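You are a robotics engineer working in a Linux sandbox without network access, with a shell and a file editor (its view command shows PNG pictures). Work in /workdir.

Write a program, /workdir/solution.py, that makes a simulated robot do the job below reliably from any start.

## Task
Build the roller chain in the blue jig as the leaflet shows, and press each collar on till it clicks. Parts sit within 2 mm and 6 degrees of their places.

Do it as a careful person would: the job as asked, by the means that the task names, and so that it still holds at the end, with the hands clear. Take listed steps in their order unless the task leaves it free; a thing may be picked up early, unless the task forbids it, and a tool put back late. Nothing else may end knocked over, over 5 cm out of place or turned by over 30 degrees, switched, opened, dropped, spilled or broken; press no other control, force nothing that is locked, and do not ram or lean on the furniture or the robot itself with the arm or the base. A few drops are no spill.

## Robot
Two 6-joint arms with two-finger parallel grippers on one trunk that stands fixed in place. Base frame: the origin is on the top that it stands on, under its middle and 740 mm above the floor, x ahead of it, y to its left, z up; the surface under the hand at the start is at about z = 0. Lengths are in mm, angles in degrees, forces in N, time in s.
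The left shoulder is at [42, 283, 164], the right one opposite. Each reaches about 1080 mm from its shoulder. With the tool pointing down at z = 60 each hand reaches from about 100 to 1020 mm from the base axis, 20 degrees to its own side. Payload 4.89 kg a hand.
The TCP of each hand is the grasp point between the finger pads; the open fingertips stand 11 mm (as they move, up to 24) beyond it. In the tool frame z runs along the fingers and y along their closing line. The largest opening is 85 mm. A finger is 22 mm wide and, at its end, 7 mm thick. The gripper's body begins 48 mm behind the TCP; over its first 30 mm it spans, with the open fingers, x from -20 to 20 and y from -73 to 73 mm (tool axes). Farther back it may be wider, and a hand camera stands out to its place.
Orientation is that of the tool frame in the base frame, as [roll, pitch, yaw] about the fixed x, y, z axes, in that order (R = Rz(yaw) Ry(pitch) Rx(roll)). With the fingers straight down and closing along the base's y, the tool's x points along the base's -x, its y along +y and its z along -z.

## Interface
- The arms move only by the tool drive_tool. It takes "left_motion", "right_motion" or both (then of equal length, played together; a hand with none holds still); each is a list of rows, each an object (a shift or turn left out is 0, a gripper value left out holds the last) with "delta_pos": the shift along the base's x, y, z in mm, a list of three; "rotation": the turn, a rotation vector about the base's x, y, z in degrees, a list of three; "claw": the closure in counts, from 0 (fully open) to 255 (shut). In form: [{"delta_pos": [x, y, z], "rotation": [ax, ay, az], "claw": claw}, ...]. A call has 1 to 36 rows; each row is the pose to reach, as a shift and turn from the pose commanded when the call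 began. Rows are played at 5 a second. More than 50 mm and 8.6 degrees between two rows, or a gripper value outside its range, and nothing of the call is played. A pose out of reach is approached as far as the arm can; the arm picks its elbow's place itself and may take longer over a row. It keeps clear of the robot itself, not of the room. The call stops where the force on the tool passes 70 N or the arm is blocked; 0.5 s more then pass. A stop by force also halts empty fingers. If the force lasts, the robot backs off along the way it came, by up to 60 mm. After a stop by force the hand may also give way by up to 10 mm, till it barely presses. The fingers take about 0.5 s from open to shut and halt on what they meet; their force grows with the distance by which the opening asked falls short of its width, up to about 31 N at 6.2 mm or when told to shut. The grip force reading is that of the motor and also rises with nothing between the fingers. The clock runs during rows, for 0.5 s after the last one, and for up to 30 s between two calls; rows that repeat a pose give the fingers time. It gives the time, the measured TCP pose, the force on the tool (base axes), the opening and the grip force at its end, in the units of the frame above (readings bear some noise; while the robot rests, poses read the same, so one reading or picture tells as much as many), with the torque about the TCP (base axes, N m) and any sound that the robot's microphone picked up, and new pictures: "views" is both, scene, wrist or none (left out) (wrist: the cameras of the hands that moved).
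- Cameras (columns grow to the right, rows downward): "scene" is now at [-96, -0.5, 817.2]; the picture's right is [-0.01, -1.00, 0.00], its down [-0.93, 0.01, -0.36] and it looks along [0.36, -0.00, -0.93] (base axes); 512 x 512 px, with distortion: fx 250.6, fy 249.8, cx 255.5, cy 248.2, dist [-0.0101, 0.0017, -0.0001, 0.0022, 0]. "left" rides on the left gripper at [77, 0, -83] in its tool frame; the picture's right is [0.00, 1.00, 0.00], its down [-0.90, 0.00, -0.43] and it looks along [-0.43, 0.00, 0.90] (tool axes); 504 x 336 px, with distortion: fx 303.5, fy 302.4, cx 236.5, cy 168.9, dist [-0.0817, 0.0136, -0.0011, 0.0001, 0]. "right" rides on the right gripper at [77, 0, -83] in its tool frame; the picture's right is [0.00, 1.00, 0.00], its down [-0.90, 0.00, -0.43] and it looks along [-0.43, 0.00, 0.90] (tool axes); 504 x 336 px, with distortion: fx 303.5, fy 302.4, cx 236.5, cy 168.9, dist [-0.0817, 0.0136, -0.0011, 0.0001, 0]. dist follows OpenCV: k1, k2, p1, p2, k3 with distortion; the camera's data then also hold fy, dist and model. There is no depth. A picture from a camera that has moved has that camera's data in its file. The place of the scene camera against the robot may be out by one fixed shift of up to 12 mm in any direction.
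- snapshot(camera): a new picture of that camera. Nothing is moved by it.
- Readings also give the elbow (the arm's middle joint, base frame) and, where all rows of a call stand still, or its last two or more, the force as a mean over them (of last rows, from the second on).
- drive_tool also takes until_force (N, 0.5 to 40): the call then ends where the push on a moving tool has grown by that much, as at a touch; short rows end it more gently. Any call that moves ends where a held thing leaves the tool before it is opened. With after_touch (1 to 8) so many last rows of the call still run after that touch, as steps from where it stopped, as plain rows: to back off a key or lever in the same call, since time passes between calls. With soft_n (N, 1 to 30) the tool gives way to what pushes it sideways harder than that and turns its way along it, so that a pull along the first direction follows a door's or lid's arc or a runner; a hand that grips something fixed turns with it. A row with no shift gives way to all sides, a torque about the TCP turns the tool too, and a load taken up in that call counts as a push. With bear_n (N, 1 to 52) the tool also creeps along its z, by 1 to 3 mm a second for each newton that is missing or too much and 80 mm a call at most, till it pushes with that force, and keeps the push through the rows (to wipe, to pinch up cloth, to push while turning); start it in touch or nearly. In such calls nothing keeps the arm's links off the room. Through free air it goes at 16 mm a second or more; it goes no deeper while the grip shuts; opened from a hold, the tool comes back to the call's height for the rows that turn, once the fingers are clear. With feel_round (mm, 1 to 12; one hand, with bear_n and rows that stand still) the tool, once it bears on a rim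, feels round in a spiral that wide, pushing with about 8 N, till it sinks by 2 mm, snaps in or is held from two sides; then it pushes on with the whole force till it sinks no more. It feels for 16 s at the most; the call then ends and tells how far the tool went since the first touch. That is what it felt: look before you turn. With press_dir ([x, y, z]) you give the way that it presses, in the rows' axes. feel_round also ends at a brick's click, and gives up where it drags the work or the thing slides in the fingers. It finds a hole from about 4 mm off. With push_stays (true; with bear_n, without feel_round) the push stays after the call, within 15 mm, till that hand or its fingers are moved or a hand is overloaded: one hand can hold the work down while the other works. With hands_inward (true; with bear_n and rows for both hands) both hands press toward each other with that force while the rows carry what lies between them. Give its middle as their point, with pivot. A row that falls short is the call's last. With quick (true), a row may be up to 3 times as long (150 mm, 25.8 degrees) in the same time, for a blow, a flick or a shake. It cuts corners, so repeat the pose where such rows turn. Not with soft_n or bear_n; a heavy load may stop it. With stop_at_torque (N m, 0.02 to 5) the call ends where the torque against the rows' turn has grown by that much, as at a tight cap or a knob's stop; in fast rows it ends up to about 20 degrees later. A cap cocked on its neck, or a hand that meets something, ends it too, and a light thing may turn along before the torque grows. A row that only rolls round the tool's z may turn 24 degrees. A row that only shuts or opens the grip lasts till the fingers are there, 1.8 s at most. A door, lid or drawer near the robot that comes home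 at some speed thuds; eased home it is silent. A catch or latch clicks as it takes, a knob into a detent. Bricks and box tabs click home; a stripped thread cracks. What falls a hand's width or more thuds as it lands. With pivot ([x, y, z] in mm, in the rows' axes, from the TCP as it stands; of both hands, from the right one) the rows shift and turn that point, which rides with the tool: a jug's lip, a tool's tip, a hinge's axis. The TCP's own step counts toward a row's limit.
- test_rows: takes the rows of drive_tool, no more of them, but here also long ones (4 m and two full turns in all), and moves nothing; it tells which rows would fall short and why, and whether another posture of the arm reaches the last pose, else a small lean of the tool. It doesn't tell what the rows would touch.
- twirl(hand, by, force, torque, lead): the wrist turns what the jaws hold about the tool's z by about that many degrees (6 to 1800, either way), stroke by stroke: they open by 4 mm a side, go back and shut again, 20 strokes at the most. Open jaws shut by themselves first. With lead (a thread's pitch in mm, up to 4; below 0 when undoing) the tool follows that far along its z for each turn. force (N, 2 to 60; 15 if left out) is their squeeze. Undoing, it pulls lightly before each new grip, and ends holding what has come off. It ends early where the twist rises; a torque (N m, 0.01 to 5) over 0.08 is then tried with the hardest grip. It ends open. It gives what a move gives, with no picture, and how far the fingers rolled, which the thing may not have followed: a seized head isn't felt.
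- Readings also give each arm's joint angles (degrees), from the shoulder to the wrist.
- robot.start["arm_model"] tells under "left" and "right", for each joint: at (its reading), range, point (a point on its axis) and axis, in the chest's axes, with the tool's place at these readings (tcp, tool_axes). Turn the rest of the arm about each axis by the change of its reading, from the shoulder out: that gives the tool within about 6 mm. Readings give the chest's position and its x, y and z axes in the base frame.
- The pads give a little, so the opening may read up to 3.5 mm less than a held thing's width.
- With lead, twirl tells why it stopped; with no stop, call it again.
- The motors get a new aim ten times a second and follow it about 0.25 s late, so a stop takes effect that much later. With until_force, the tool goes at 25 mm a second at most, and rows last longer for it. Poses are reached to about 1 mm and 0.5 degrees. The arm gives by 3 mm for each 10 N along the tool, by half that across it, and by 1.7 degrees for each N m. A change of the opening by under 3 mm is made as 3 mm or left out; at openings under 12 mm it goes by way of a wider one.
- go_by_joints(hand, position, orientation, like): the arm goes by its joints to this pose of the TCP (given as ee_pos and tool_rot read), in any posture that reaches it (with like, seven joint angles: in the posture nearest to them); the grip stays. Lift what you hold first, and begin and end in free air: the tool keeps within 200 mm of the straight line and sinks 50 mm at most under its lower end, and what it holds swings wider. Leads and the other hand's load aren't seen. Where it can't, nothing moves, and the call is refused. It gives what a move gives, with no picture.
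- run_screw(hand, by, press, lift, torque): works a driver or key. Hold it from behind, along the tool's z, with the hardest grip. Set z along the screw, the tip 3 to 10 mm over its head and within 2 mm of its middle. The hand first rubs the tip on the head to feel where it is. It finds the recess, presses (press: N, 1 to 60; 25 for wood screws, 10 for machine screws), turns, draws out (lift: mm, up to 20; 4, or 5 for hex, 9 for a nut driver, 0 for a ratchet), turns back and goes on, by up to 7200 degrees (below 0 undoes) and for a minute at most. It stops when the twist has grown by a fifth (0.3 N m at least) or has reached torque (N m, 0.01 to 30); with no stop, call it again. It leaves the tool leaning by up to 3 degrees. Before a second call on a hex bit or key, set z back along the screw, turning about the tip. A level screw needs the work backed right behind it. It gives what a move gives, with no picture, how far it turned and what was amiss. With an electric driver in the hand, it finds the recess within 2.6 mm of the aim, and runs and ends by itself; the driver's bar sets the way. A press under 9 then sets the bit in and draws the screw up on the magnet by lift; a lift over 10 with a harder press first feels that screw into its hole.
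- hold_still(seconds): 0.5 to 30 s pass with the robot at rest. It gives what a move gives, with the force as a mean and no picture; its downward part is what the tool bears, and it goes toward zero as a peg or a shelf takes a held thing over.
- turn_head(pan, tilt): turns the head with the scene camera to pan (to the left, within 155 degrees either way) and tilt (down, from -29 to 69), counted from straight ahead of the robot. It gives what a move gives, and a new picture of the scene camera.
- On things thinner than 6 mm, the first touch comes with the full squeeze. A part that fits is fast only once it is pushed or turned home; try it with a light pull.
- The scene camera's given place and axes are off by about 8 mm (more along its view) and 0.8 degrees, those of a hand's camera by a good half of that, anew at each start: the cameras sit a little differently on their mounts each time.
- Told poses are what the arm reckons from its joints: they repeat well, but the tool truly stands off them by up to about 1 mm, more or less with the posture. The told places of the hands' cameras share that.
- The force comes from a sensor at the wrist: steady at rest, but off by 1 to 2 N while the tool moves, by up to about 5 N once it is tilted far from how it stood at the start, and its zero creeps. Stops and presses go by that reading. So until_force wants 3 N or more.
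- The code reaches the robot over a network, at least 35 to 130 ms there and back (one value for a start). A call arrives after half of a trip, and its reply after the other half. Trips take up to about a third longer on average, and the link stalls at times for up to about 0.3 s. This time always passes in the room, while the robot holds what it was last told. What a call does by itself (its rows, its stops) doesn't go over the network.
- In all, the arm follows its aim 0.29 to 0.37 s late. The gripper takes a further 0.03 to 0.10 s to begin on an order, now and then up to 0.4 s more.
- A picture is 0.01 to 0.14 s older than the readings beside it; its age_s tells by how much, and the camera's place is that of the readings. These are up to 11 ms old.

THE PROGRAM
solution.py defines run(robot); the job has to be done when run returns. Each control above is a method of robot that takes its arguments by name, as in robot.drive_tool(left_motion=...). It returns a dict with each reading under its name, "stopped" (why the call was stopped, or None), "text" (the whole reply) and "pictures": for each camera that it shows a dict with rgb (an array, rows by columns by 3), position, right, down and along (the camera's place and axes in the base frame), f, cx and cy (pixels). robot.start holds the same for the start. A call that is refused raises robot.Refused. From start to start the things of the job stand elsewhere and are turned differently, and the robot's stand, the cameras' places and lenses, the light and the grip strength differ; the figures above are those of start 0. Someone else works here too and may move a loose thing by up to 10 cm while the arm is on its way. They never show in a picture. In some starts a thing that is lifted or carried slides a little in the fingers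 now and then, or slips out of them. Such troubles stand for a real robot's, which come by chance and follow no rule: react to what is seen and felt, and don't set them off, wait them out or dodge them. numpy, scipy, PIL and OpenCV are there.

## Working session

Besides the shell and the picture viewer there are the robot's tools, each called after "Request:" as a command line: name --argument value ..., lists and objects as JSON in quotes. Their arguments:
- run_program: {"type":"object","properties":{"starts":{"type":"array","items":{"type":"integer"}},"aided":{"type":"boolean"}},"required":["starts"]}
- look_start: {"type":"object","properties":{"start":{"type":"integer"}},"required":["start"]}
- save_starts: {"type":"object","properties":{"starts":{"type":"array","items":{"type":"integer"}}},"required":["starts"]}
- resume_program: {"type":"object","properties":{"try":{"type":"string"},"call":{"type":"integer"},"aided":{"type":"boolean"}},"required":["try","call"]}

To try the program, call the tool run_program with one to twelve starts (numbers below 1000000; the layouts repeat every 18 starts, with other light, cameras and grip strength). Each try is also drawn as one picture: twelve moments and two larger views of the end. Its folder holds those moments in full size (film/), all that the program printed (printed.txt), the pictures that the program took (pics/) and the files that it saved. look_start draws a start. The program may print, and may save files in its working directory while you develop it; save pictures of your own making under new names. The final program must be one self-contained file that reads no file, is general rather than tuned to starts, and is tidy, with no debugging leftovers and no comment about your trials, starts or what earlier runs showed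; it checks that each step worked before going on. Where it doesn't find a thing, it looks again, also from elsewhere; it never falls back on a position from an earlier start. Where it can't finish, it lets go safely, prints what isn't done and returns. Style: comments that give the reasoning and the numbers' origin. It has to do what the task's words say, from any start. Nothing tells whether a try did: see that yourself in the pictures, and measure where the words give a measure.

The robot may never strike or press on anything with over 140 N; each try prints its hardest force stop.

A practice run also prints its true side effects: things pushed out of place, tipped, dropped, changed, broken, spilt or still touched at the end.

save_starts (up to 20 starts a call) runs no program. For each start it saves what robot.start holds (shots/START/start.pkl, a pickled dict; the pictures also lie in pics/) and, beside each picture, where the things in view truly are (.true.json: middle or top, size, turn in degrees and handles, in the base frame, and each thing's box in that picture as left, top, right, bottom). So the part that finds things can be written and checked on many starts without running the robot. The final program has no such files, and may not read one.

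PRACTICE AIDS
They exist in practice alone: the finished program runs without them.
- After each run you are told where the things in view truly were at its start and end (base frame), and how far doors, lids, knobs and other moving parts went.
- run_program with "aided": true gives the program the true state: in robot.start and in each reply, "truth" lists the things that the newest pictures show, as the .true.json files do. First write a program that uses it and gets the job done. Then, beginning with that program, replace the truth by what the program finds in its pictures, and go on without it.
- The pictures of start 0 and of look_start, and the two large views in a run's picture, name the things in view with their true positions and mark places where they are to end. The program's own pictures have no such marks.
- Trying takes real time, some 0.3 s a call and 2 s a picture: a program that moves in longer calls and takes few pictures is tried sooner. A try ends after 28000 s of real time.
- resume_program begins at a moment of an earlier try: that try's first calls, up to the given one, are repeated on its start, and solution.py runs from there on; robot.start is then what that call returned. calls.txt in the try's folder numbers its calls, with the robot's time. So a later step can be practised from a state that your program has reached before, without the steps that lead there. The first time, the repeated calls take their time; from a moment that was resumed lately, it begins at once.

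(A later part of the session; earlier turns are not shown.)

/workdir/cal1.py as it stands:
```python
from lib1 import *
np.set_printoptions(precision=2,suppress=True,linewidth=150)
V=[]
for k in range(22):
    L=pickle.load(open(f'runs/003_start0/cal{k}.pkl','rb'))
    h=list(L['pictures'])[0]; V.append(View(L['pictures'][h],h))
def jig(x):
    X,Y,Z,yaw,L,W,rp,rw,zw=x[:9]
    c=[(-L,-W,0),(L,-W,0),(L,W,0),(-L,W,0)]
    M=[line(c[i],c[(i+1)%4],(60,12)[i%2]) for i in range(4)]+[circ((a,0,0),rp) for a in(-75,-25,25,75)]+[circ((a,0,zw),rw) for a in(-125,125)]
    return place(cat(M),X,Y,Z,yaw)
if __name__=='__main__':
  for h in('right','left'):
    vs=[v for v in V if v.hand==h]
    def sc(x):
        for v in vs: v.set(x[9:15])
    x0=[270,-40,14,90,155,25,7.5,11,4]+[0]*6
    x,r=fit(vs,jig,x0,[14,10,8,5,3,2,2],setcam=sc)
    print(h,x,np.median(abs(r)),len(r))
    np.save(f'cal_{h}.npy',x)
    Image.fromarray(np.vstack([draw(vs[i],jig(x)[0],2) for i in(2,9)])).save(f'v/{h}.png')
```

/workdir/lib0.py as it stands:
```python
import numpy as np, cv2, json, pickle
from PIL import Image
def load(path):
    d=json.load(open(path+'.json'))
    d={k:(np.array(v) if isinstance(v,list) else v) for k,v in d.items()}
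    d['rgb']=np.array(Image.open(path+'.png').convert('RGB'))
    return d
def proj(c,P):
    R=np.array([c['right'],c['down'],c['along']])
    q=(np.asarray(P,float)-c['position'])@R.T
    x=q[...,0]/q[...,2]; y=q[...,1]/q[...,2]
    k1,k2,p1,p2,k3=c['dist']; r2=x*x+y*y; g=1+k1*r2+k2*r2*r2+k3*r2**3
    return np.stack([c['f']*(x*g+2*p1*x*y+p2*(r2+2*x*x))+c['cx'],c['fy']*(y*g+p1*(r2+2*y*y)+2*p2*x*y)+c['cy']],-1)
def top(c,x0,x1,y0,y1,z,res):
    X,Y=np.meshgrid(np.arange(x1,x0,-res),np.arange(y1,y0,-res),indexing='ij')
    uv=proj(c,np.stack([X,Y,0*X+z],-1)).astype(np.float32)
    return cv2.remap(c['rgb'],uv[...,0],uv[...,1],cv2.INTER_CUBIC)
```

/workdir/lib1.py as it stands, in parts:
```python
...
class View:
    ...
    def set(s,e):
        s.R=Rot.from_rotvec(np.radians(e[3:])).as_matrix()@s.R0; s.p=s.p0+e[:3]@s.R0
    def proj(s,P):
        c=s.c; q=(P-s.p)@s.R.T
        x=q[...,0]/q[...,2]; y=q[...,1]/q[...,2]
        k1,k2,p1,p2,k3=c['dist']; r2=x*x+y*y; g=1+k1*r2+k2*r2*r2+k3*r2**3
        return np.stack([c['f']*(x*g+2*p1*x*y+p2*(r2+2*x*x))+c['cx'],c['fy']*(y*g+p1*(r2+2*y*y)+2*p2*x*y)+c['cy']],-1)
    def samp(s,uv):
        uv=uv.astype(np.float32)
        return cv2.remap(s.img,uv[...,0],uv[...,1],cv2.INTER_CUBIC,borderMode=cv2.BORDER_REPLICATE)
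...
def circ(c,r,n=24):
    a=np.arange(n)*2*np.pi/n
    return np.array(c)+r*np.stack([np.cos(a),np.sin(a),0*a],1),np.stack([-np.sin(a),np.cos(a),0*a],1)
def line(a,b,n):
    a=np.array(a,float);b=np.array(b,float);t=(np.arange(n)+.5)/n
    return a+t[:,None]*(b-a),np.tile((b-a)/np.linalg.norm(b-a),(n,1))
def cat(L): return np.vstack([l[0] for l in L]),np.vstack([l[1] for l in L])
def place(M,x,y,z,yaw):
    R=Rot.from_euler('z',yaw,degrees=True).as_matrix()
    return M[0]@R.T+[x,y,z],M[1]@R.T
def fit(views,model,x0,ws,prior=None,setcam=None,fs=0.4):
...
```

Request:
run_program --starts '[19,20,21,23,24,25,26,27,29,31,32,35]'

```text
start 19: the program ran to its end; ended at 74 s after 26 calls; force stops 0; side effects: none; picture: runs/006_start19/film.png
truly, at the start (base frame, mm): outer plate middle [225.0, -306.0, 18.0], turned -82.0 degrees; chain pin middle [310.0, 125.0, 22.0], turned 30.0 degrees; outer plate middle [269.0, -300.0, 18.0], turned -82.0 degrees; outer plate middle [312.0, -294.0, 18.0], turned -82.0 degrees; outer plate middle [356.0, -289.0, 18.0], turned -82.0 degrees; roller link middle [69.0, 134.0, 10.0], turned -57.0 degrees; roller link middle [496.0, 211.0, 10.0], turned -26.0 degrees; roller link middle [386.0, 91.0, 10.0], turned 122.0 degrees; leaflet middle [553.0, -61.0, 133.0], turned -88.0 degrees; white pin board middle [315.0, 205.0, 9.0], turned -90.0 degrees; sanding pad middle [375.0, 385.0, 13.0]; plate rest middle [290.0, -297.0, 8.0], turned -82.0 degrees; leaflet middle [629.0, 520.0, 133.0], turned -90.0 degrees; dish middle [268.0, 390.0, 8.0], turned -90.0 degrees; case lid middle [375.0, 505.0, 17.0], turned -90.0 degrees
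truly, at the end (base frame, mm): outer plate middle [225.0, -306.0, 18.0], turned -82.0 degrees; chain pin middle [310.0, 125.0, 22.0], turned 30.0 degrees; outer plate middle [269.0, -300.0, 18.0], turned -82.0 degrees; chain pin middle [152.0, 23.0, 22.0], turned -42.0 degrees; outer plate middle [312.0, -294.0, 18.0], turned -82.0 degrees; chain pin middle [185.0, -86.0, 22.0], turned 40.0 degrees; outer plate middle [356.0, -289.0, 18.0], turned -82.0 degrees; roller link middle [69.0, 134.0, 10.0], turned -57.0 degrees; roller link middle [496.0, 211.0, 10.0], turned -26.0 degrees; roller link middle [386.0, 91.0, 10.0], turned 122.0 degrees; collar middle [315.0, -175.0, 9.0], turned 98.0 degrees; collar middle [201.0, -146.0, 5.0], turned -148.0 degrees; collar middle [361.0, -17.0, 5.0], turned -52.0 degrees; plate rest middle [290.0, -297.0, 8.0], turned -82.0 degrees; leaflet middle [553.0, -61.0, 133.0], turned -88.0 degrees; white pin board middle [315.0, 205.0, 9.0], turned -90.0 degrees
jig 265.82465277777777 -51.489583333333336

start 20: the program ran to its end; ended at 76 s after 26 calls; force stops 0; side effects: none; picture: runs/006_start20/film.png
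truly, at the start (base frame, mm): chain pin middle [413.0, -40.0, 22.0], turned -116.0 degrees; outer plate middle [209.0, -301.0, 18.0], turned -99.0 degrees; outer plate middle [252.0, -308.0, 18.0], turned -99.0 degrees; outer plate middle [295.0, -315.0, 18.0], turned -99.0 degrees; roller link middle [120.0, -22.0, 10.0], turned 5.0 degrees; roller link middle [456.0, -293.0, 10.0], turned -169.0 degrees; roller link middle [328.0, -171.0, 10.0], turned 169.0 degrees; collar middle [499.0, 212.0, 5.0], turned 99.0 degrees; leaflet middle [539.0, -40.0, 133.0], turned -90.0 degrees; plate rest middle [230.0, -305.0, 8.0], turned -99.0 degrees; white pin board middle [315.0, 205.0, 9.0], turned -90.0 degrees
truly, at the end (base frame, mm): chain pin middle [333.0, 9.0, 22.0], turned 26.0 degrees; outer plate middle [165.0, -294.0, 18.0], turned -99.0 degrees; chain pin middle [413.0, -40.0, 22.0], turned -116.0 degrees; outer plate middle [209.0, -301.0, 18.0], turned -99.0 degrees; chain pin middle [390.0, 24.0, 22.0], turned 27.0 degrees; outer plate middle [252.0, -308.0, 18.0], turned -99.0 degrees; chain pin middle [135.0, 48.0, 22.0], turned -142.0 degrees; outer plate middle [295.0, -315.0, 18.0], turned -99.0 degrees; roller link middle [120.0, -22.0, 10.0], turned 5.0 degrees; roller link middle [456.0, -293.0, 10.0], turned -169.0 degrees; roller link middle [328.0, -171.0, 10.0], turned 169.0 degrees; collar middle [197.0, -27.0, 5.0], turned 122.0 degrees; collar middle [344.0, 131.0, 5.0], turned -10.0 degrees; plate rest middle [230.0, -305.0, 8.0], turned -99.0 degrees; leaflet middle [539.0, -40.0, 133.0], turned -90.0 degrees; white pin board middle [315.0, 205.0, 9.0], turned -90.0 degrees
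jig 264.86355979786634 -37.666479505895566

start 21: the program ran to its end; ended at 74 s after 26 calls; force stops 0; side effects: none; picture: runs/006_start21/film.png
truly, at the start (base frame, mm): chain pin middle [491.0, 52.0, 22.0], turned 0.0 degrees; chain pin middle [326.0, -172.0, 22.0], turned 95.0 degrees; chain pin middle [387.0, -198.0, 22.0], turned -119.0 degrees; outer plate middle [302.0, -380.0, 18.0], turned -90.0 degrees; chain pin middle [155.0, -29.0, 22.0], turned -108.0 degrees; outer plate middle [346.0, -380.0, 18.0], turned -90.0 degrees; roller link middle [383.0, -94.0, 10.0], turned -53.0 degrees; roller link middle [177.0, -251.0, 10.0], turned 45.0 degrees; roller link middle [363.0, -5.0, 10.0], turned -1.0 degrees; collar middle [199.0, -173.0, 5.0], turned 83.0 degrees; collar middle [422.0, 175.0, 5.0], turned -50.0 degrees; collar middle [174.0, -107.0, 5.0], turned 71.0 degrees; leaflet middle [564.0, -195.0, 133.0], turned -81.0 degrees; plate rest middle [280.0, -380.0, 8.0], turned -90.0 degrees; white pin board middle [315.0, 105.0, 9.0], turned -90.0 degrees; sanding pad middle [375.0, 285.0, 13.0]
truly, at the end (base frame, mm): chain pin middle [491.0, 52.0, 22.0], turned 0.0 degrees; outer plate middle [214.0, -380.0, 18.0], turned -90.0 degrees; chain pin middle [326.0, -172.0, 22.0], turned 95.0 degrees; outer plate middle [258.0, -380.0, 18.0], turned -90.0 degrees; chain pin middle [387.0, -198.0, 22.0], turned -119.0 degrees; outer plate middle [302.0, -380.0, 18.0], turned -90.0 degrees; chain pin middle [155.0, -29.0, 22.0], turned -108.0 degrees; outer plate middle [346.0, -380.0, 18.0], turned -90.0 degrees; roller link middle [383.0, -94.0, 10.0], turned -53.0 degrees; roller link middle [177.0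, -251.0, 10.0], turned 45.0 degrees; roller link middle [363.0, -5.0, 10.0], turned -1.0 degrees; collar middle [199.0, -173.0, 5.0], turned 83.0 degrees; collar middle [422.0, 175.0, 5.0], turned -50.0 degrees; collar middle [89.0, -27.0, 5.0], turned -116.0 degrees; collar middle [174.0, -107.0, 5.0], turned 71.0 degrees; white pin board middle [315.0, 105.0, 9.0], turned -90.0 degrees
jig 278.59751861042184 -133.34044665012408

start 23: the program ran to its end; ended at 75 s after 26 calls; force stops 0; side effects: none; picture: runs/006_start23/film.png
truly, at the start (base frame, mm): chain pin middle [202.0, -115.0, 22.0], turned 179.0 degrees; outer plate middle [231.0, -399.0, 18.0], turned -100.0 degrees; chain pin middle [165.0, -142.0, 22.0], turned 142.0 degrees; outer plate middle [275.0, -406.0, 18.0], turned -100.0 degrees; chain pin middle [472.0, 61.0, 22.0], turned -54.0 degrees; outer plate middle [318.0, -414.0, 18.0], turned -100.0 degrees; chain pin middle [197.0, 100.0, 22.0], turned -127.0 degrees; outer plate middle [361.0, -421.0, 18.0], turned -100.0 degrees; roller link middle [350.0, 11.0, 10.0], turned 154.0 degrees; roller link middle [68.0, -83.0, 10.0], turned -129.0 degrees; roller link middle [373.0, -147.0, 10.0], turned -10.0 degrees; collar middle [269.0, -129.0, 19.0], turned -68.0 degrees; collar middle [263.0, -216.0, 19.0], turned -137.0 degrees; collar middle [344.0, 176.0, 5.0], turned 141.0 degrees; collar middle [334.0, -196.0, 5.0], turned -134.0 degrees; plate rest middle [296.0, -410.0, 8.0], turned -100.0 degrees
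truly, at the end (base frame, mm): chain pin middle [202.0, -115.0, 22.0], turned 179.0 degrees; outer plate middle [231.0, -399.0, 18.0], turned -100.0 degrees; chain pin middle [165.0, -142.0, 22.0], turned 142.0 degrees; outer plate middle [275.0, -406.0, 18.0], turned -100.0 degrees; chain pin middle [472.0, 61.0, 22.0], turned -54.0 degrees; outer plate middle [318.0, -414.0, 18.0], turned -100.0 degrees; chain pin middle [197.0, 100.0, 22.0], turned -127.0 degrees; outer plate middle [361.0, -421.0, 18.0], turned -100.0 degrees; roller link middle [350.0, 11.0, 10.0], turned 154.0 degrees; roller link middle [68.0, -83.0, 10.0], turned -129.0 degrees; roller link middle [373.0, -147.0, 10.0], turned -10.0 degrees; collar middle [269.0, -129.0, 19.0], turned -68.0 degrees; collar middle [263.0, -216.0, 19.0], turned -137.0 degrees; collar middle [344.0, 176.0, 5.0], turned 141.0 degrees; collar middle [334.0, -196.0, 5.0], turned -134.0 degrees; white pin board middle [315.0, 105.0, 9.0], turned -90.0 degrees
jig 263.1902259590121 -142.38518129269573

start 24: the program ran to its end; ended at 74 s after 26 calls; force stops 0; side effects: none; picture: runs/006_start24/film.png
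truly, at the start (base frame, mm): chain pin middle [355.0, -145.0, 22.0], turned -35.0 degrees; chain pin middle [330.0, -109.0, 22.0], turned -53.0 degrees; outer plate middle [229.0, -350.0, 18.0], turned -94.0 degrees; chain pin middle [367.0, -75.0, 22.0], turned -49.0 degrees; outer plate middle [273.0, -353.0, 18.0], turned -94.0 degrees; outer plate middle [317.0, -357.0, 18.0], turned -94.0 degrees; roller link middle [369.0, -6.0, 10.0], turned -84.0 degrees; roller link middle [383.0, -243.0, 10.0], turned 94.0 degrees; roller link middle [316.0, -241.0, 10.0], turned -107.0 degrees; collar middle [463.0, 210.0, 5.0], turned 70.0 degrees; leaflet middle [576.0, -107.0, 133.0], turned -77.0 degrees; plate rest middle [251.0, -352.0, 8.0], turned -94.0 degrees; white pin board middle [315.0, 155.0, 9.0], turned -90.0 degrees; sanding pad middle [375.0, 335.0, 13.0]
truly, at the end (base frame, mm): chain pin middle [355.0, -145.0, 22.0], turned -35.0 degrees; outer plate middle [185.0, -347.0, 18.0], turned -94.0 degrees; chain pin middle [330.0, -109.0, 22.0], turned -53.0 degrees; outer plate middle [229.0, -350.0, 18.0], turned -94.0 degrees; chain pin middle [367.0, -75.0, 22.0], turned -49.0 degrees; outer plate middle [273.0, -353.0, 18.0], turned -94.0 degrees; outer plate middle [317.0, -357.0, 18.0], turned -94.0 degrees; roller link middle [369.0, -6.0, 10.0], turned -84.0 degrees; roller link middle [383.0, -243.0, 10.0], turned 94.0 degrees; roller link middle [316.0, -241.0, 10.0], turned -107.0 degrees; collar middle [463.0, 210.0, 5.0], turned 70.0 degrees; collar middle [148.0, -37.0, 5.0], turned 67.0 degrees; plate rest middle [251.0, -352.0, 8.0], turned -94.0 degrees; white pin board middle [315.0, 155.0, 9.0], turned -90.0 degrees
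jig 262.53634577603145 -99.75049115913556

start 25: the program ran to its end; ended at 75 s after 26 calls; force stops 0; side effects: none; picture: runs/006_start25/film.png
truly, at the start (base frame, mm): chain pin middle [303.0, 261.0, 22.0], turned 13.0 degrees; outer plate middle [350.0, -298.0, 18.0], turned -72.0 degrees; chain pin middle [181.0, 139.0, 22.0], turned -96.0 degrees; outer plate middle [392.0, -284.0, 18.0], turned -72.0 degrees; outer plate middle [434.0, -271.0, 18.0], turned -72.0 degrees; chain pin middle [191.0, 268.0, 22.0], turned 35.0 degrees; outer plate middle [475.0, -257.0, 18.0], turned -72.0 degrees; roller link middle [100.0, 49.0, 10.0], turned -7.0 degrees; roller link middle [361.0, 90.0, 10.0], turned -170.0 degrees; roller link middle [164.0, -32.0, 10.0], turned -41.0 degrees; collar middle [421.0, 255.0, 5.0], turned -148.0 degrees; leaflet middle [628.0, 520.0, 133.0], turned -90.0 degrees; leaflet middle [568.0, 37.0, 133.0], turned -90.0 degrees; sanding pad middle [375.0, 385.0, 13.0]; case lid middle [375.0, 505.0, 17.0], turned -90.0 degrees; plate rest middle [413.0, -277.0, 8.0], turned -72.0 degrees
truly, at the end (base frame, mm): chain pin middle [303.0, 261.0, 22.0], turned 13.0 degrees; outer plate middle [350.0, -298.0, 18.0], turned -72.0 degrees; chain pin middle [181.0, 139.0, 22.0], turned -96.0 degrees; outer plate middle [392.0, -284.0, 18.0], turned -72.0 degrees; chain pin middle [370.0, -83.0, 22.0], turned 165.0 degrees; outer plate middle [434.0, -271.0, 18.0], turned -72.0 degrees; chain pin middle [191.0, 268.0, 22.0], turned 35.0 degrees; outer plate middle [475.0, -257.0, 18.0], turned -72.0 degrees; roller link middle [100.0, 49.0, 10.0], turned -7.0 degrees; roller link middle [361.0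, 90.0, 10.0], turned -170.0 degrees; roller link middle [164.0, -32.0, 10.0], turned -41.0 degrees; collar middle [358.0, 192.0, 17.0], turned 38.0 degrees; collar middle [421.0, 255.0, 5.0], turned -148.0 degrees; collar middle [326.0, -83.0, 5.0], turned -161.0 degrees; collar middle [192.0, -137.0, 5.0], turned -146.0 degrees; plate rest middle [413.0, -277.0, 8.0], turned -72.0 degrees
jig 267.4375 -36.314189189189186

start 26: the program ran to its end; ended at 72 s after 26 calls; force stops 0; side effects: none; picture: runs/006_start26/film.png
truly, at the start (base frame, mm): outer plate middle [246.0, -360.0, 18.0], turned -63.0 degrees; outer plate middle [285.0, -340.0, 18.0], turned -63.0 degrees; outer plate middle [324.0, -320.0, 18.0], turned -63.0 degrees; outer plate middle [363.0, -300.0, 18.0], turned -63.0 degrees; roller link middle [501.0, 233.0, 10.0], turned 77.0 degrees; roller link middle [365.0, -39.0, 10.0], turned 79.0 degrees; roller link middle [187.0, 0.0, 10.0], turned -112.0 degrees; leaflet middle [629.0, 520.0, 133.0], turned -90.0 degrees; leaflet middle [585.0, -53.0, 133.0], turned -86.0 degrees; sanding pad middle [375.0, 385.0, 13.0]; plate rest middle [305.0, -330.0, 8.0], turned -63.0 degrees; white pin board middle [315.0, 205.0, 9.0], turned -90.0 degrees; case lid middle [375.0, 505.0, 17.0], turned -90.0 degrees
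truly, at the end (base frame, mm): chain pin middle [183.0, -94.0, 22.0], turned 82.0 degrees; outer plate middle [246.0, -360.0, 18.0], turned -63.0 degrees; outer plate middle [285.0, -340.0, 18.0], turned -63.0 degrees; chain pin middle [388.0, 109.0, 22.0], turned -142.0 degrees; outer plate middle [324.0, -320.0, 18.0], turned -63.0 degrees; chain pin middle [405.0, 268.0, 22.0], turned 86.0 degrees; outer plate middle [363.0, -300.0, 18.0], turned -63.0 degrees; roller link middle [501.0, 233.0, 10.0], turned 77.0 degrees; roller link middle [365.0, -39.0, 10.0], turned 79.0 degrees; roller link middle [187.0, 0.0, 10.0], turned -112.0 degrees; collar middle [394.0, 61.0, 5.0], turned 128.0 degrees; collar middle [96.0, 100.0, 5.0], turned -116.0 degrees; collar middle [279.0, 237.0, 17.0], turned -3.0 degrees; plate rest middle [305.0, -330.0, 8.0], turned -63.0 degrees; white pin board middle [315.0, 205.0, 9.0], turned -90.0 degrees
jig 258.017780502759 -62.00367872470877

start 27: the program ran to its end; ended at 77 s after 26 calls; force stops 0; side effects: none; picture: runs/006_start27/film.png
truly, at the start (base frame, mm): outer plate middle [259.0, -285.0, 18.0], turned -90.0 degrees; chain pin middle [310.0, -119.0, 22.0], turned -23.0 degrees; outer plate middle [303.0, -285.0, 18.0], turned -90.0 degrees; outer plate middle [347.0, -285.0, 18.0], turned -90.0 degrees; chain pin middle [391.0, 4.0, 22.0], turned -159.0 degrees; outer plate middle [391.0, -285.0, 18.0], turned -90.0 degrees; roller link middle [366.0, -157.0, 10.0], turned 1.0 degrees; roller link middle [298.0, -398.0, 10.0], turned 145.0 degrees; roller link middle [189.0, -285.0, 10.0], turned 51.0 degrees; leaflet middle [570.0, -87.0, 133.0], turned -79.0 degrees;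 plate rest middle [325.0, -285.0, 8.0], turned -90.0 degrees; white pin board middle [315.0, 205.0, 9.0], turned -90.0 degrees
truly, at the end (base frame, mm): outer plate middle [259.0, -285.0, 18.0], turned -90.0 degrees; chain pin middle [310.0, -119.0, 22.0], turned -23.0 degrees; outer plate middle [303.0, -285.0, 18.0], turned -90.0 degrees; outer plate middle [347.0, -285.0, 18.0], turned -90.0 degrees; chain pin middle [391.0, 4.0, 22.0], turned -159.0 degrees; outer plate middle [391.0, -285.0, 18.0], turned -90.0 degrees; roller link middle [366.0, -157.0, 10.0], turned 1.0 degrees; roller link middle [298.0, -398.0, 10.0], turned 145.0 degrees; roller link middle [189.0, -285.0, 10.0], turned 51.0 degrees; collar middle [142.0, -121.0, 5.0], turned 45.0 degrees; collar middle [271.0, -84.0, 19.0], turned -73.0 degrees; collar middle [141.0, -21.0, 5.0], turned 73.0 degrees; plate rest middle [325.0, -285.0, 8.0], turned -90.0 degrees; white pin board middle [315.0, 205.0, 9.0], turned -90.0 degrees; leaflet middle [570.0, -87.0, 133.0], turned -79.0 degrees
jig 258.49113924050636 -44.064556962025314

start 29: the program ran to its end; ended at 75 s after 26 calls; force stops 0; side effects: none; picture: runs/006_start29/film.png
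truly, at the start (base frame, mm): outer plate middle [244.0, -561.0, 18.0], turned -71.0 degrees; outer plate middle [286.0, -546.0, 18.0], turned -71.0 degrees; outer plate middle [327.0, -532.0, 18.0], turned -71.0 degrees; chain pin middle [498.0, 12.0, 22.0], turned 93.0 degrees; outer plate middle [369.0, -517.0, 18.0], turned -71.0 degrees; roller link middle [365.0, -224.0, 10.0], turned -161.0 degrees; roller link middle [44.0, -132.0, 10.0], turned -142.0 degrees; roller link middle [170.0, -356.0, 10.0], turned -90.0 degrees; white pin board middle [315.0, 5.0, 9.0], turned -90.0 degrees; plate rest middle [306.0, -539.0, 8.0], turned -71.0 degrees; leaflet middle [556.0, -291.0, 133.0], turned -86.0 degrees; sanding pad middle [375.0, 185.0, 13.0]; dish middle [268.0, 190.0, 8.0], turned -90.0 degrees; leaflet middle [629.0, 320.0, 133.0], turned -90.0 degrees; case lid middle [375.0, 305.0, 17.0], turned -90.0 degrees
truly, at the end (base frame, mm): chain pin middle [317.0, -145.0, 22.0], turned -41.0 degrees; outer plate middle [244.0, -561.0, 18.0], turned -71.0 degrees; chain pin middle [93.0, -43.0, 22.0], turned 105.0 degrees; outer plate middle [286.0, -546.0, 18.0], turned -71.0 degrees; chain pin middle [154.0, -18.0, 22.0], turned 12.0 degrees; outer plate middle [327.0, -532.0, 18.0], turned -71.0 degrees; chain pin middle [498.0, 12.0, 22.0], turned 93.0 degrees; outer plate middle [369.0, -517.0, 18.0], turned -71.0 degrees; roller link middle [365.0, -224.0, 10.0], turned -161.0 degrees; roller link middle [44.0, -132.0, 10.0], turned -142.0 degrees; roller link middle [170.0, -356.0, 10.0], turned -90.0 degrees; collar middle [233.0, -353.0, 8.0], turned 88.0 degrees; collar middle [263.0, -155.0, 19.0], turned 116.0 degrees; collar middle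 [174.0, -211.0, 5.0], turned 110.0 degrees; collar middle [240.0, -265.0, 19.0], turned -177.0 degrees; white pin board middle [315.0, 5.0, 9.0], turned -90.0 degrees
jig 258.0240506329114 -246.17341772151897

start 31: the program ran to its end; ended at 76 s after 26 calls; force stops 0; side effects: none; picture: runs/006_start31/film.png
truly, at the start (base frame, mm): outer plate middle [209.0, -299.0, 18.0], turned -76.0 degrees; outer plate middle [251.0, -288.0, 18.0], turned -76.0 degrees; outer plate middle [294.0, -277.0, 18.0], turned -76.0 degrees; outer plate middle [336.0, -266.0, 18.0], turned -76.0 degrees; roller link middle [138.0, -29.0, 10.0], turned 177.0 degrees; roller link middle [339.0, -60.0, 10.0], turned -30.0 degrees; roller link middle [109.0, -119.0, 10.0], turned 166.0 degrees; leaflet middle [512.0, -124.0, 133.0], turned -88.0 degrees; leaflet middle [579.0, 520.0, 133.0], turned -90.0 degrees; sanding pad middle [325.0, 385.0, 13.0]; case lid middle [325.0, 505.0, 17.0], turned -90.0 degrees; plate rest middle [272.0, -282.0, 8.0], turned -76.0 degrees
truly, at the end (base frame, mm): outer plate middle [209.0, -299.0, 18.0], turned -76.0 degrees; chain pin middle [125.0, 86.0, 22.0], turned 97.0 degrees; outer plate middle [251.0, -288.0, 18.0], turned -76.0 degrees; chain pin middle [402.0, 198.0, 22.0], turned -9.0 degrees; outer plate middle [294.0, -277.0, 18.0], turned -76.0 degrees; outer plate middle [336.0, -266.0, 18.0], turned -76.0 degrees; roller link middle [138.0, -29.0, 10.0], turned 177.0 degrees; roller link middle [339.0, -60.0, 10.0], turned -30.0 degrees; roller link middle [109.0, -119.0, 10.0], turned 166.0 degrees; collar middle [333.0, 222.0, 17.0], turned 19.0 degrees; collar middle [367.0, 90.0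, 5.0], turned -8.0 degrees; collar middle [321.0, 6.0, 5.0], turned -20.0 degrees; plate rest middle [272.0, -282.0, 8.0], turned -76.0 degrees; leaflet middle [512.0, -124.0, 133.0], turned -88.0 degrees; white pin board middle [263.0, 192.0, 9.0], turned -88.0 degrees
jig 221.6044613710555 -37.632752992383026

start 32: the program ran to its end; ended at 75 s after 26 calls; force stops 0; side effects: none; picture: runs/006_start32/film.png
truly, at the start (base frame, mm): chain pin middle [91.0, 192.0, 22.0], turned 133.0 degrees; outer plate middle [146.0, -296.0, 18.0], turned -100.0 degrees; chain pin middle [415.0, 249.0, 22.0], turned 116.0 degrees; outer plate middle [189.0, -304.0, 18.0], turned -100.0 degrees; chain pin middle [179.0, -54.0, 22.0], turned -72.0 degrees; outer plate middle [232.0, -312.0, 18.0], turned -100.0 degrees; outer plate middle [275.0, -320.0, 18.0], turned -100.0 degrees; roller link middle [364.0, -193.0, 10.0], turned -118.0 degrees; roller link middle [362.0, -75.0, 10.0], turned 157.0 degrees; roller link middle [515.0, -308.0, 10.0], turned -178.0 degrees; collar middle [392.0, -24.0, 5.0], turned -162.0 degrees; leaflet middle [571.0, 18.0, 133.0], turned -81.0 degrees; white pin board middle [315.0, 205.0, 9.0], turned -90.0 degrees; plate rest middle [211.0, -308.0, 8.0], turned -100.0 degrees; sanding pad middle [375.0, 385.0, 13.0]
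truly, at the end (base frame, mm): chain pin middle [91.0, 192.0, 22.0], turned 133.0 degrees; outer plate middle [146.0, -296.0, 18.0], turned -100.0 degrees; chain pin middle [415.0, 249.0, 22.0], turned 116.0 degrees; outer plate middle [189.0, -304.0, 18.0], turned -100.0 degrees; chain pin middle [179.0, -54.0, 22.0], turned -72.0 degrees; outer plate middle [232.0, -312.0, 18.0], turned -100.0 degrees; outer plate middle [275.0, -320.0, 18.0], turned -100.0 degrees; roller link middle [364.0, -193.0, 10.0], turned -118.0 degrees; roller link middle [362.0, -75.0, 10.0], turned 157.0 degrees; roller link middle [515.0, -308.0, 10.0], turned -178.0 degrees; collar middle [256.0, -123.0, 19.0], turned -34.0 degrees; collar middle [392.0, -24.0, 5.0], turned -162.0 degrees; collar middle [345.0, 37.0, 5.0], turned 175.0 degrees; collar middle [120.0, -37.0, 5.0], turned -30.0 degrees; plate rest middle [211.0, -308.0, 8.0], turned -100.0 degrees; white pin board middle [315.0, 205.0, 9.0], turned -90.0 degrees
jig 251.7106652587117 -32.32946145723337

start 35: the program ran to its end; ended at 76 s after 26 calls; force stops 0; side effects: none; picture: runs/006_start35/film.png
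truly, at the start (base frame, mm): chain pin middle [423.0, 179.0, 22.0], turned -98.0 degrees; outer plate middle [217.0, -297.0, 18.0], turned -70.0 degrees; outer plate middle [259.0, -282.0, 18.0], turned -70.0 degrees; outer plate middle [300.0, -267.0, 18.0], turned -70.0 degrees; chain pin middle [393.0, -39.0, 22.0], turned 8.0 degrees; outer plate middle [341.0, -251.0, 18.0], turned -70.0 degrees; roller link middle [99.0, 172.0, 10.0], turned 58.0 degrees; roller link middle [358.0, -129.0, 10.0], turned -59.0 degrees; roller link middle [407.0, -406.0, 10.0], turned -18.0 degrees; leaflet middle [553.0, -63.0, 133.0], turned -94.0 degrees; sanding pad middle [375.0, 385.0, 13.0]; plate rest middle [279.0, -274.0, 8.0], turned -70.0 degrees; white pin board middle [315.0, 205.0, 9.0], turned -90.0 degrees; leaflet middle [629.0, 520.0, 133.0], turned -90.0 degrees; case lid middle [375.0, 505.0, 17.0], turned -90.0 degrees; dish middle [268.0, 390.0, 8.0], turned -90.0 degrees
truly, at the end (base frame, mm): chain pin middle [423.0, 179.0, 22.0], turned -98.0 degrees; outer plate middle [217.0, -297.0, 18.0], turned -70.0 degrees; outer plate middle [259.0, -282.0, 18.0], turned -70.0 degrees; chain pin middle [162.0, -64.0, 22.0], turned -90.0 degrees; outer plate middle [300.0, -267.0, 18.0], turned -70.0 degrees; chain pin middle [393.0, -39.0, 22.0], turned 8.0 degrees; outer plate middle [341.0, -251.0, 18.0], turned -70.0 degrees; roller link middle [99.0, 172.0, 10.0], turned 58.0 degrees; roller link middle [358.0, -129.0, 10.0], turned -59.0 degrees; roller link middle [407.0, -406.0, 10.0], turned -18.0 degrees; collar middle [304.0, -5.0, 8.0], turned 87.0 degrees; collar middle [298.0, 239.0, 17.0], turned 113.0 degrees; collar middle [154.0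, -6.0, 5.0], turned 11.0 degrees; plate rest middle [279.0, -274.0, 8.0], turned -70.0 degrees; leaflet middle [553.0, -63.0, 133.0], turned -94.0 degrees; white pin board middle [315.0, 205.0, 9.0], turned -90.0 degrees
jig 266.77382875605815 -55.15670436187399
```

```bash
cd /workdir/runs; ls; cat 006*/calls.txt | tail -1; ls 006*/pics | grep png | tr '\n' ' '
```

```text
002_start0
003_start0
004_start0
005_start0
006_start19
006_start20
006_start21
006_start23
006_start24
006_start25
006_start26
006_start27
006_start29
006_start31
006_start32
006_start35
26 75.5 s drive_tool
000_left.png 000_right.png 000_scene.png 006_scene.png 008_right.png 009_right.png 011_right.png 014_right.png 015_right.png 017_right.png 018_right.png 024_left.png 025_left.png 027_left.png 030_left.png 031_left.png 033_left.png 034_left.png 035_left.png 000_left.png 000_right.png 000_scene.png 006_scene.png 008_right.png 009_right.png 011_right.png 014_right.png 015_right.png 017_right.png 018_right.png 024_left.png 025_left.png 027_left.png 030_left.png 031_left.png 033_left.png 034_left.png 035_left.png 000_left.png 000_right.png 000_scene.png 006_scene.png 008_right.png 009_right.png 011_right.png 014_right.png 015_right.png 017_right.png 018_right.png 024_left.png 025_left.png 027_left.png 030_left.png 031_left.png 033_left.png 034_left.png 035_left.png 000_left.png 000_right.png 000_scene.png 006_scene.png 008_right.png 009_right.png 011_right.png 014_right.png 015_right.png 017_right.png 018_right.png 024_left.png 025_left.png 027_left.png 030_left.png 031_left.png 033_left.png 034_left.png 035_left.png 000_left.png 000_right.png 000_scene.png 006_scene.png 008_right.png 009_right.png 011_right.png 014_right.png 015_right.png 017_right.png 018_right.png 024_left.png 025_left.png 027_left.png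 030_left.png 031_left.png 033_left.png 034_left.png 035_left.png 000_left.png 000_right.png 000_scene.png 006_scene.png 008_right.png 009_right.png 011_right.png 014_right.png 015_right.png 017_right.png 018_right.png 024_left.png 025_left.png 027_left.png 030_left.png 031_left.png 033_left.png 034_left.png 035_left.png 000_left.png 000_right.png 000_scene.png 006_scene.png 008_right.png 009_right.png 011_right.png 014_right.png 015_right.png 017_right.png 018_right.png 024_left.png 025_left.png 027_left.png 030_left.png 031_left.png 033_left.png 034_left.png 035_left.png 000_left.png 000_right.png 000_scene.png 006_scene.png 008_right.png 009_right.png 011_right.png 014_right.png 015_right.png 017_right.png 018_right.png 024_left.png 025_left.png 027_left.png 030_left.png 031_left.png 033_left.png 034_left.png 035_left.png 000_left.png 000_right.png 000_scene.png 006_scene.png 008_right.png 009_right.png 011_right.png 014_right.png 015_right.png 017_right.png 018_right.png 024_left.png 026_left.png 027_left.png 030_left.png 032_left.png 033_left.png 035_left.png 036_left.png 000_left.png 000_right.png 000_scene.png 006_scene.png 008_right.png 009_right.png 011_right.png 014_right.png 015_right.png 017_right.png 018_right.png 024_left.png 025_left.png 027_left.png 030_left.png 031_left.png 033_left.png 034_left.png 035_left.png 000_left.png 000_right.png 000_scene.png 006_scene.png 008_right.png 009_right.png 011_right.png 014_right.png 015_right.png 017_right.png 018_right.png 024_left.png 025_left.png 027_left.png 030_left.png 031_left.png 033_left.png 034_left.png 035_left.png 000_left.png 000_right.png 000_scene.png 006_scene.png 008_right.png 009_right.png 011_right.png 014_right.png 015_right.png 017_right.png 018_right.png 024_left.png 025_left.png 027_left.png 030_left.png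 031_left.png 033_left.png 034_left.png 035_left.png 
```

```bash
cd /workdir; cat > t.py <<'EOF'
from lib1 import *
import lib0,glob
def views(s): return [View(lib0.load(f[:-4]),f.split('_')[-1][:-4]) for f in sorted(glob.glob(f'runs/006_start{s}/pics/*.png')) if 'scene' not in f and '000_' not in f]
rows=[]
for s,c in((19,(315,-175,9)),(29,(233,-353,8)),(35,(304,-5,8)),(26,(279,237,17)),(31,(333,222,17)),(29,(240,-265,19))):
    L=[]
    for v in views(s):
        u=v.proj(np.array(c,float)); d=np.linalg.norm(v.p-c)
        if 15<u[0]<490 and 15<u[1]<320 and (np.array(c)-v.p)@v.R[2]>0 and (u[1]<205 or 130<u[0]<345):
            w=int(303*25/((np.array(c)-v.p)@v.R[2])); L.append((d,cv2.resize(cv2.getRectSubPix(v.rgb,(2*w,2*w),tuple(u)),(170,170),interpolation=cv2.INTER_CUBIC)))
    L=[l[1] for l in sorted(L,key=lambda l:l[0])][:7]
    rows.append(np.hstack(L+[np.zeros((170,170,3),'u1')]*(7-len(L))))
Image.fromarray(np.vstack(rows)).save('v/a.png')
EOF
python3 t.py
```

```text
(no output)
```

View /workdir/v/a.png

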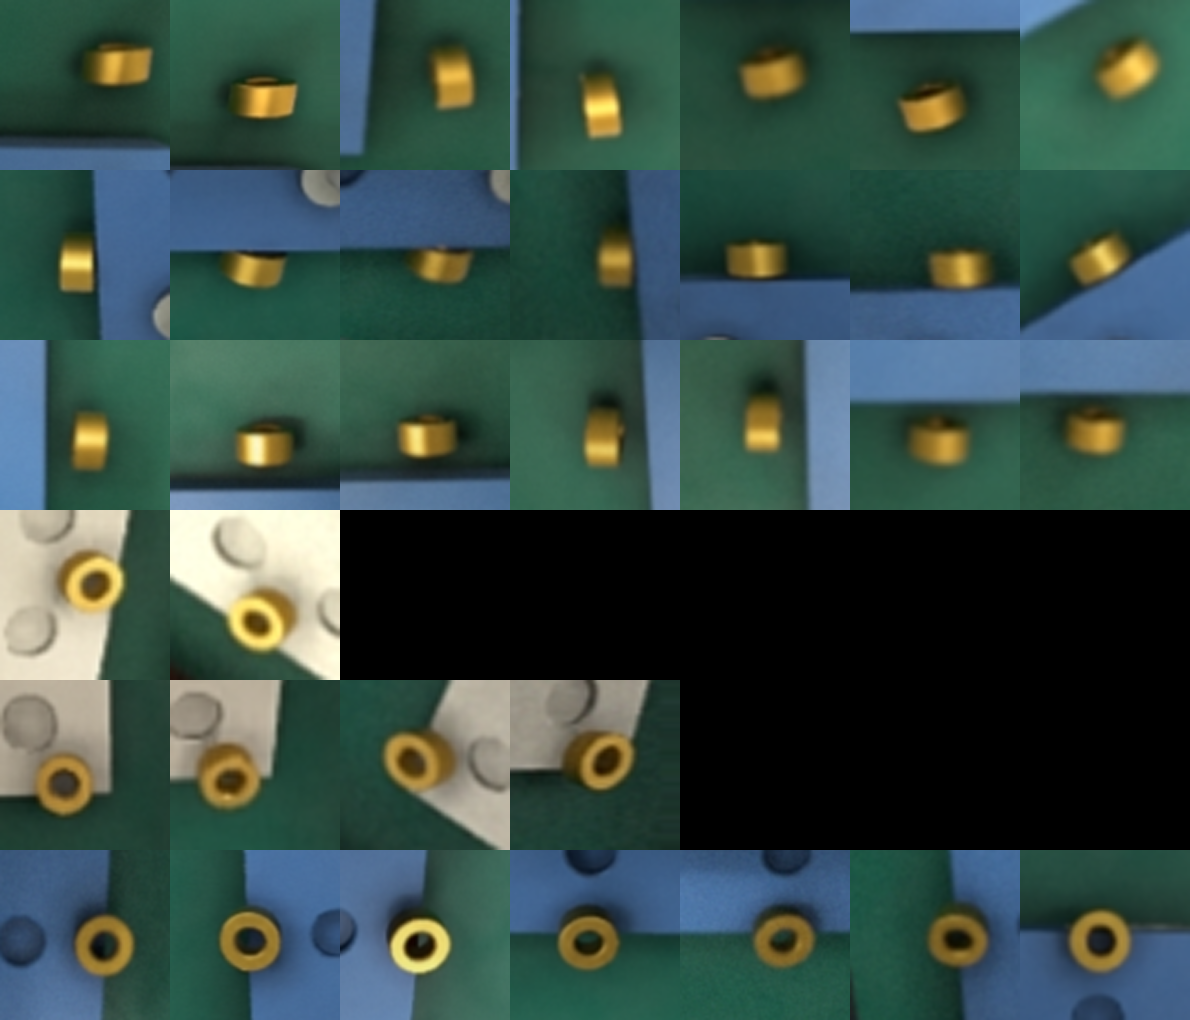

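```bash
cd /workdir; cat > data.py <<'EOF'
import json,glob,numpy as np
# true places by layout (start % 18), from the practice reports
PIN={0:[(357,-19),(429,165),(338,-141),(56,125)],1:[(310,125),(152,23),(185,-86)],2:[(333,9),(413,-40),(390,24),(135,48)],3:[(491,52),(326,-172),(387,-198),(155,-29)],
5:[(202,-115),(165,-142),(472,61),(197,100)],6:[(355,-145),(330,-109),(367,-75),(151,187)],7:[(303,261),(181,139),(191,268),(370,-83)],8:[(183,-94),(388,109),(405,268),(166,186)],
9:[(310,-119),(391,4)],11:[(317,-145),(93,-43),(154,-18),(498,12)],13:[(125,86),(402,198)],14:[(91,192),(415,249),(179,-54)],17:[(423,179),(162,-64),(393,-39)]}
COL={0:[(402,-65,5),(440,259,5),(237,144,5),(177,165,5)],1:[(315,-175,8),(201,-146,5),(361,-17,5)],2:[(200,95,5),(197,-27,5),(344,131,5),(499,212,5)],3:[(199,-173,5),(422,175,5),(174,-107,5),(89,-27,5)],
5:[(269,-129,19),(263,-216,19),(344,176,5),(334,-196,5)],6:[(463,210,5),(204,232,5),(269,-32,19),(148,-37,5)],7:[(358,192,17),(421,255,5),(326,-83,5),(192,-137,5)],8:[(394,61,5),(96,100,5),(193,79,5),(279,237,17)],
9:[(142,-121,5),(271,-84,19),(141,-21,5)],11:[(233,-353,8),(263,-155,19),(174,-211,5),(240,-265,19)],13:[(333,222,17),(367,90,5),(321,6,5)],14:[(256,-123,19),(392,-24,5),(345,37,5),(120,-37,5)],17:[(304,-5,8),(298,239,17),(154,-6,5)]}
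def things(s,name):
    T={}
    for c in ['scene','left','right']:
        for t in json.load(open(f'/workdir/shots/{s%18}/pics/000_{c}.true.json'))['things']:
            if t['name']==name: T[tuple(t['centre'])]=t
    return list(T.values())
EOF
cat > t.py <<'EOF'
from cal1 import *
import lib0,glob,data,re
def views(s): return [View(lib0.load(f[:-4]),f.split('_')[-1][:-4]) for f in sorted(glob.glob(f'runs/006_start{s}/pics/*.png')) if 'scene' not in f and '000_' not in f]
D=[160.4,26.05,7.6,10,4.4]; S={}; out={}
for s in (19,20,21,23,24,25,26,27,29,31,32,35):
    VV=views(s); j=[float(a) for a in open(f'runs/006_start{s}/printed.txt').read().split()[1:3]]
    for h in('right','left'):
        vs=[v for v in VV if v.hand==h]
        def sc(x):
            for v in vs: v.set(x[-6:])
        t=vs[0].top(j[0]-80,j[0]+80,j[1]-220,j[1]+220,14,1).astype(float); m=(t[...,2]>1.4*t[...,0])&(t[...,2]>1.15*t[...,1])
        I,K=np.nonzero(m); c=[j[0]+80-np.median(I),j[1]+220-np.median(K)]
        def outline(x):
            L,W=D[:2]
            c=[(-L,-W,0),(L,-W,0),(L,W,0),(-L,W,0)]
            return place(cat([line(c[i],c[(i+1)%4],(60,12)[i%2]) for i in range(4)]),x[0],x[1],14,x[2])
        x,r=fit(vs[:4],outline,[*c,90]+[0]*6,[20,14,10,6],setcam=sc,prior=lambda x:x[3:]/[5,5,5,.5,.5,.5])
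        x,r=fit(vs[:4],lambda x:jig(np.r_[x[:2],14,x[2],D]),x,[4,3,2],setcam=sc)
        print(s,h,x,np.median(abs(r)).round(2)); out[s,h]=x
        def add(k,P):
            for v in vs:
                u=v.proj(np.array(P,float).reshape(-1,3)); ok=(u[:,0]>3)&(u[:,0]<500)&(u[:,1]>3)&(u[:,1]<332)&((u[:,1]<200)|((u[:,0]>130)&(u[:,0]<340)))&((np.array(P,float).reshape(-1,3)-v.p)@v.R[2]>30)
                if ok.any(): S.setdefault(k,[]).extend([(s,h=='left',*c) for c in v.samp(u[ok][None])[0]])
        add('jig',[(x[0]+a,x[1]+b,14) for a in(-18,18) for b in(-100,-50,0,50,100)])
        add('mat',[(x[0]+a,x[1]+b,0) for a in(-110,-60,60,110,160) for b in(-150,-100,-50,0,50,100,150)])
        for p in data.PIN[s%18]: add('tip',[*p,44.4]); add('head',circ((*p,3.6),5.6,8)[0])
        for p in data.COL[s%18]:
            if p[2]!=8: add('collar',circ((p[0],p[1],p[2]+4),6.5,6)[0])
        for t in data.things(s,'roller link'): add('link',[*t['centre'][:2],20.4])
        for t in data.things(s,'outer plate'): add('plate',[*t['centre'][:2],20.4])
        pl=sorted(t['centre'] for t in data.things(s,'outer plate')); add('wood',[*(np.add(pl[0],pl[1])/2)[:2],8])
        for t in data.things(s,'white pin board'): add('board',[*t['centre'][:2],12]); add('fence',[t['centre'][0],t['centre'][1]+110,30])
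pickle.dump((S,out),open('stats.pkl','wb'))
EOF
python3 t.py; cat > t2.py <<'EOF'
import pickle,numpy as np,cv2
S,out=pickle.load(open('stats.pkl','rb'))
S={k:np.array(v) for k,v in S.items()}
def ab(c): l=np.log(np.maximum(c,0)+6); return np.stack([l[...,0]-l[...,1],l[...,2]-l[...,1]],-1)
col=dict(jig=(255,100,0),mat=(0,160,0),tip=(200,0,200),head=(255,150,255),collar=(0,200,255),link=(0,0,0),plate=(130,130,130),wood=(20,70,140),board=(200,200,0),fence=(0,0,255))
im=np.full((700,1400,3),255,'u1')
for m in(0,1):
  for k,v in S.items():
    f=ab(v[:,2:])
    if m:
        for i,r in enumerate(v):
            J=S['jig'];f[i]-=np.median(ab(J[(J[:,0]==r[0])&(J[:,1]==r[1]),2:]),0)-np.median(ab(S['jig'][:,2:]),0)
    for a,b in f: cv2.circle(im,(int(700*m+350+a*300),int(230-b*300)),1,col[k],-1)
    if m: print(k,np.percentile(f[:,0],[5,50,95]).round(2),np.percentile(f[:,1],[5,50,95]).round(2),np.percentile(v[:,3],[5,50,95]).round(0))
  cv2.line(im,(700*m+350,0),(700*m+350,700),(0,0,0)); cv2.line(im,(0,230),(1400,230),(0,0,0))
cv2.imwrite('v/a.png',im)
EOF
python3 t2.py
```

```text
19 right [264.63 -39.67  89.89  -1.65  -4.49   2.29  -0.12  -0.15  -0.42] 0.19
19 left [264.47 -39.98  90.61  -6.49   4.42   7.1   -0.04  -0.42   0.35] 0.19
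20 right [265.92 -38.99  90.36  -1.49   0.77  -3.54   0.34   0.51  -0.06] 0.2
20 left [264.55 -40.15  90.55  -4.08  -1.24   8.86   0.11  -0.86   0.67] 0.17
21 right [ 265.26 -139.88   90.42    1.6    -5.14   -0.42   -0.11   -0.26    0.57] 0.21
21 left [ 264.81 -140.38   90.57    0.25    3.32    5.26   -0.08   -1.01    0.54] 0.16
23 right [ 264.26 -140.37   89.76    2.29   -4.07   -4.25    0.3    -0.1    -0.53] 0.19
23 left [ 264.1  -139.9    90.69    4.16   -3.09   -4.53   -0.09   -0.17    0.62] 0.15
24 right [264.59 -89.95  90.06  -1.23  -2.59  -0.94   0.56  -0.16   0.03] 0.19
24 left [ 247.91 -100.76  119.13  -33.39    9.52    1.21    0.62  -12.56   26.06] 0.18
25 right [263.11 -39.64  88.71   2.36  -3.11  -4.61  -0.62  -0.09  -1.34] 0.18
25 left [263.93 -39.91  90.99  -0.86   0.98   3.67   0.04   0.14   0.52] 0.17
26 right [265.04 -40.82  90.13   1.66  -5.78  -5.33  -0.26   0.2   -0.03] 0.17
26 left [264.71 -40.64  89.93  -3.17   3.98  -3.13   0.04   0.08  -0.07] 0.15
27 right [265.22 -39.43  90.12  -2.26  -2.48  -2.82  -0.06  -0.54   0.26] 0.18
27 left [264.77 -39.72  89.86  -0.84   3.7   -5.41   0.32   0.05  -0.05] 0.2
29 right [ 265.42 -239.56   91.37   -8.03    0.5    -4.02   -0.4    -0.61    0.99] 0.21
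29 left [ 265.34 -239.99   90.13    1.08   -1.5     1.57    0.1    -0.2     0.27] 0.16
31 right [215.59 -40.38  91.33  -2.84   1.1    0.97   0.02  -0.72   1.22] 0.19
31 left [215.08 -40.13  89.75   4.62  -3.56  -7.01   0.06  -0.16  -0.16] 0.18
32 right [266.3  -39.9   90.5    2.1    2.1    8.76   0.28  -0.8    0.62] 0.16
32 left [265.11 -39.8   90.01  -1.61   4.06  -6.03  -0.73   0.41  -0.27] 0.15
35 right [264.55 -40.01  90.13  -1.47  -3.8   -5.63   0.07   0.13  -0.2 ] 0.21
35 left [264.13 -40.18  90.47   2.57   1.77  -7.94  -0.52   0.23   0.16] 0.2
jig [-0.42 -0.35 -0.21] [0.23 0.31 0.34] [ 80. 112. 155.]
mat [-0.87 -0.66 -0.09] [-0.24 -0.2   0.03] [ 58.  91. 126.]
tip [-0.49 -0.    0.03] [-0.12 -0.08  0.28] [ 79. 163. 249.]
head [-0.51 -0.05  0.02] [-0.18 -0.1   0.27] [ 65. 110. 200.]
collar [-0.14  0.2   0.25] [-0.94 -0.74 -0.2 ] [ 78. 133. 233.]
link [-0.04 -0.02 -0.  ] [-0.02  0.01  0.12] [ 71.  96. 156.]
plate [0.01 0.02 0.04] [-0.13 -0.1   0.03] [124. 163. 236.]
board [-0.05  0.03  0.04] [-0.12 -0.11 -0.05] [160. 211. 253.]
wood [0.21 0.23 0.29] [-0.43 -0.39  0.04] [ 41.  76. 129.]
fence [-0.18  0.14  0.54] [-0.16 -0.13 -0.09] [61. 79. 93.]
```

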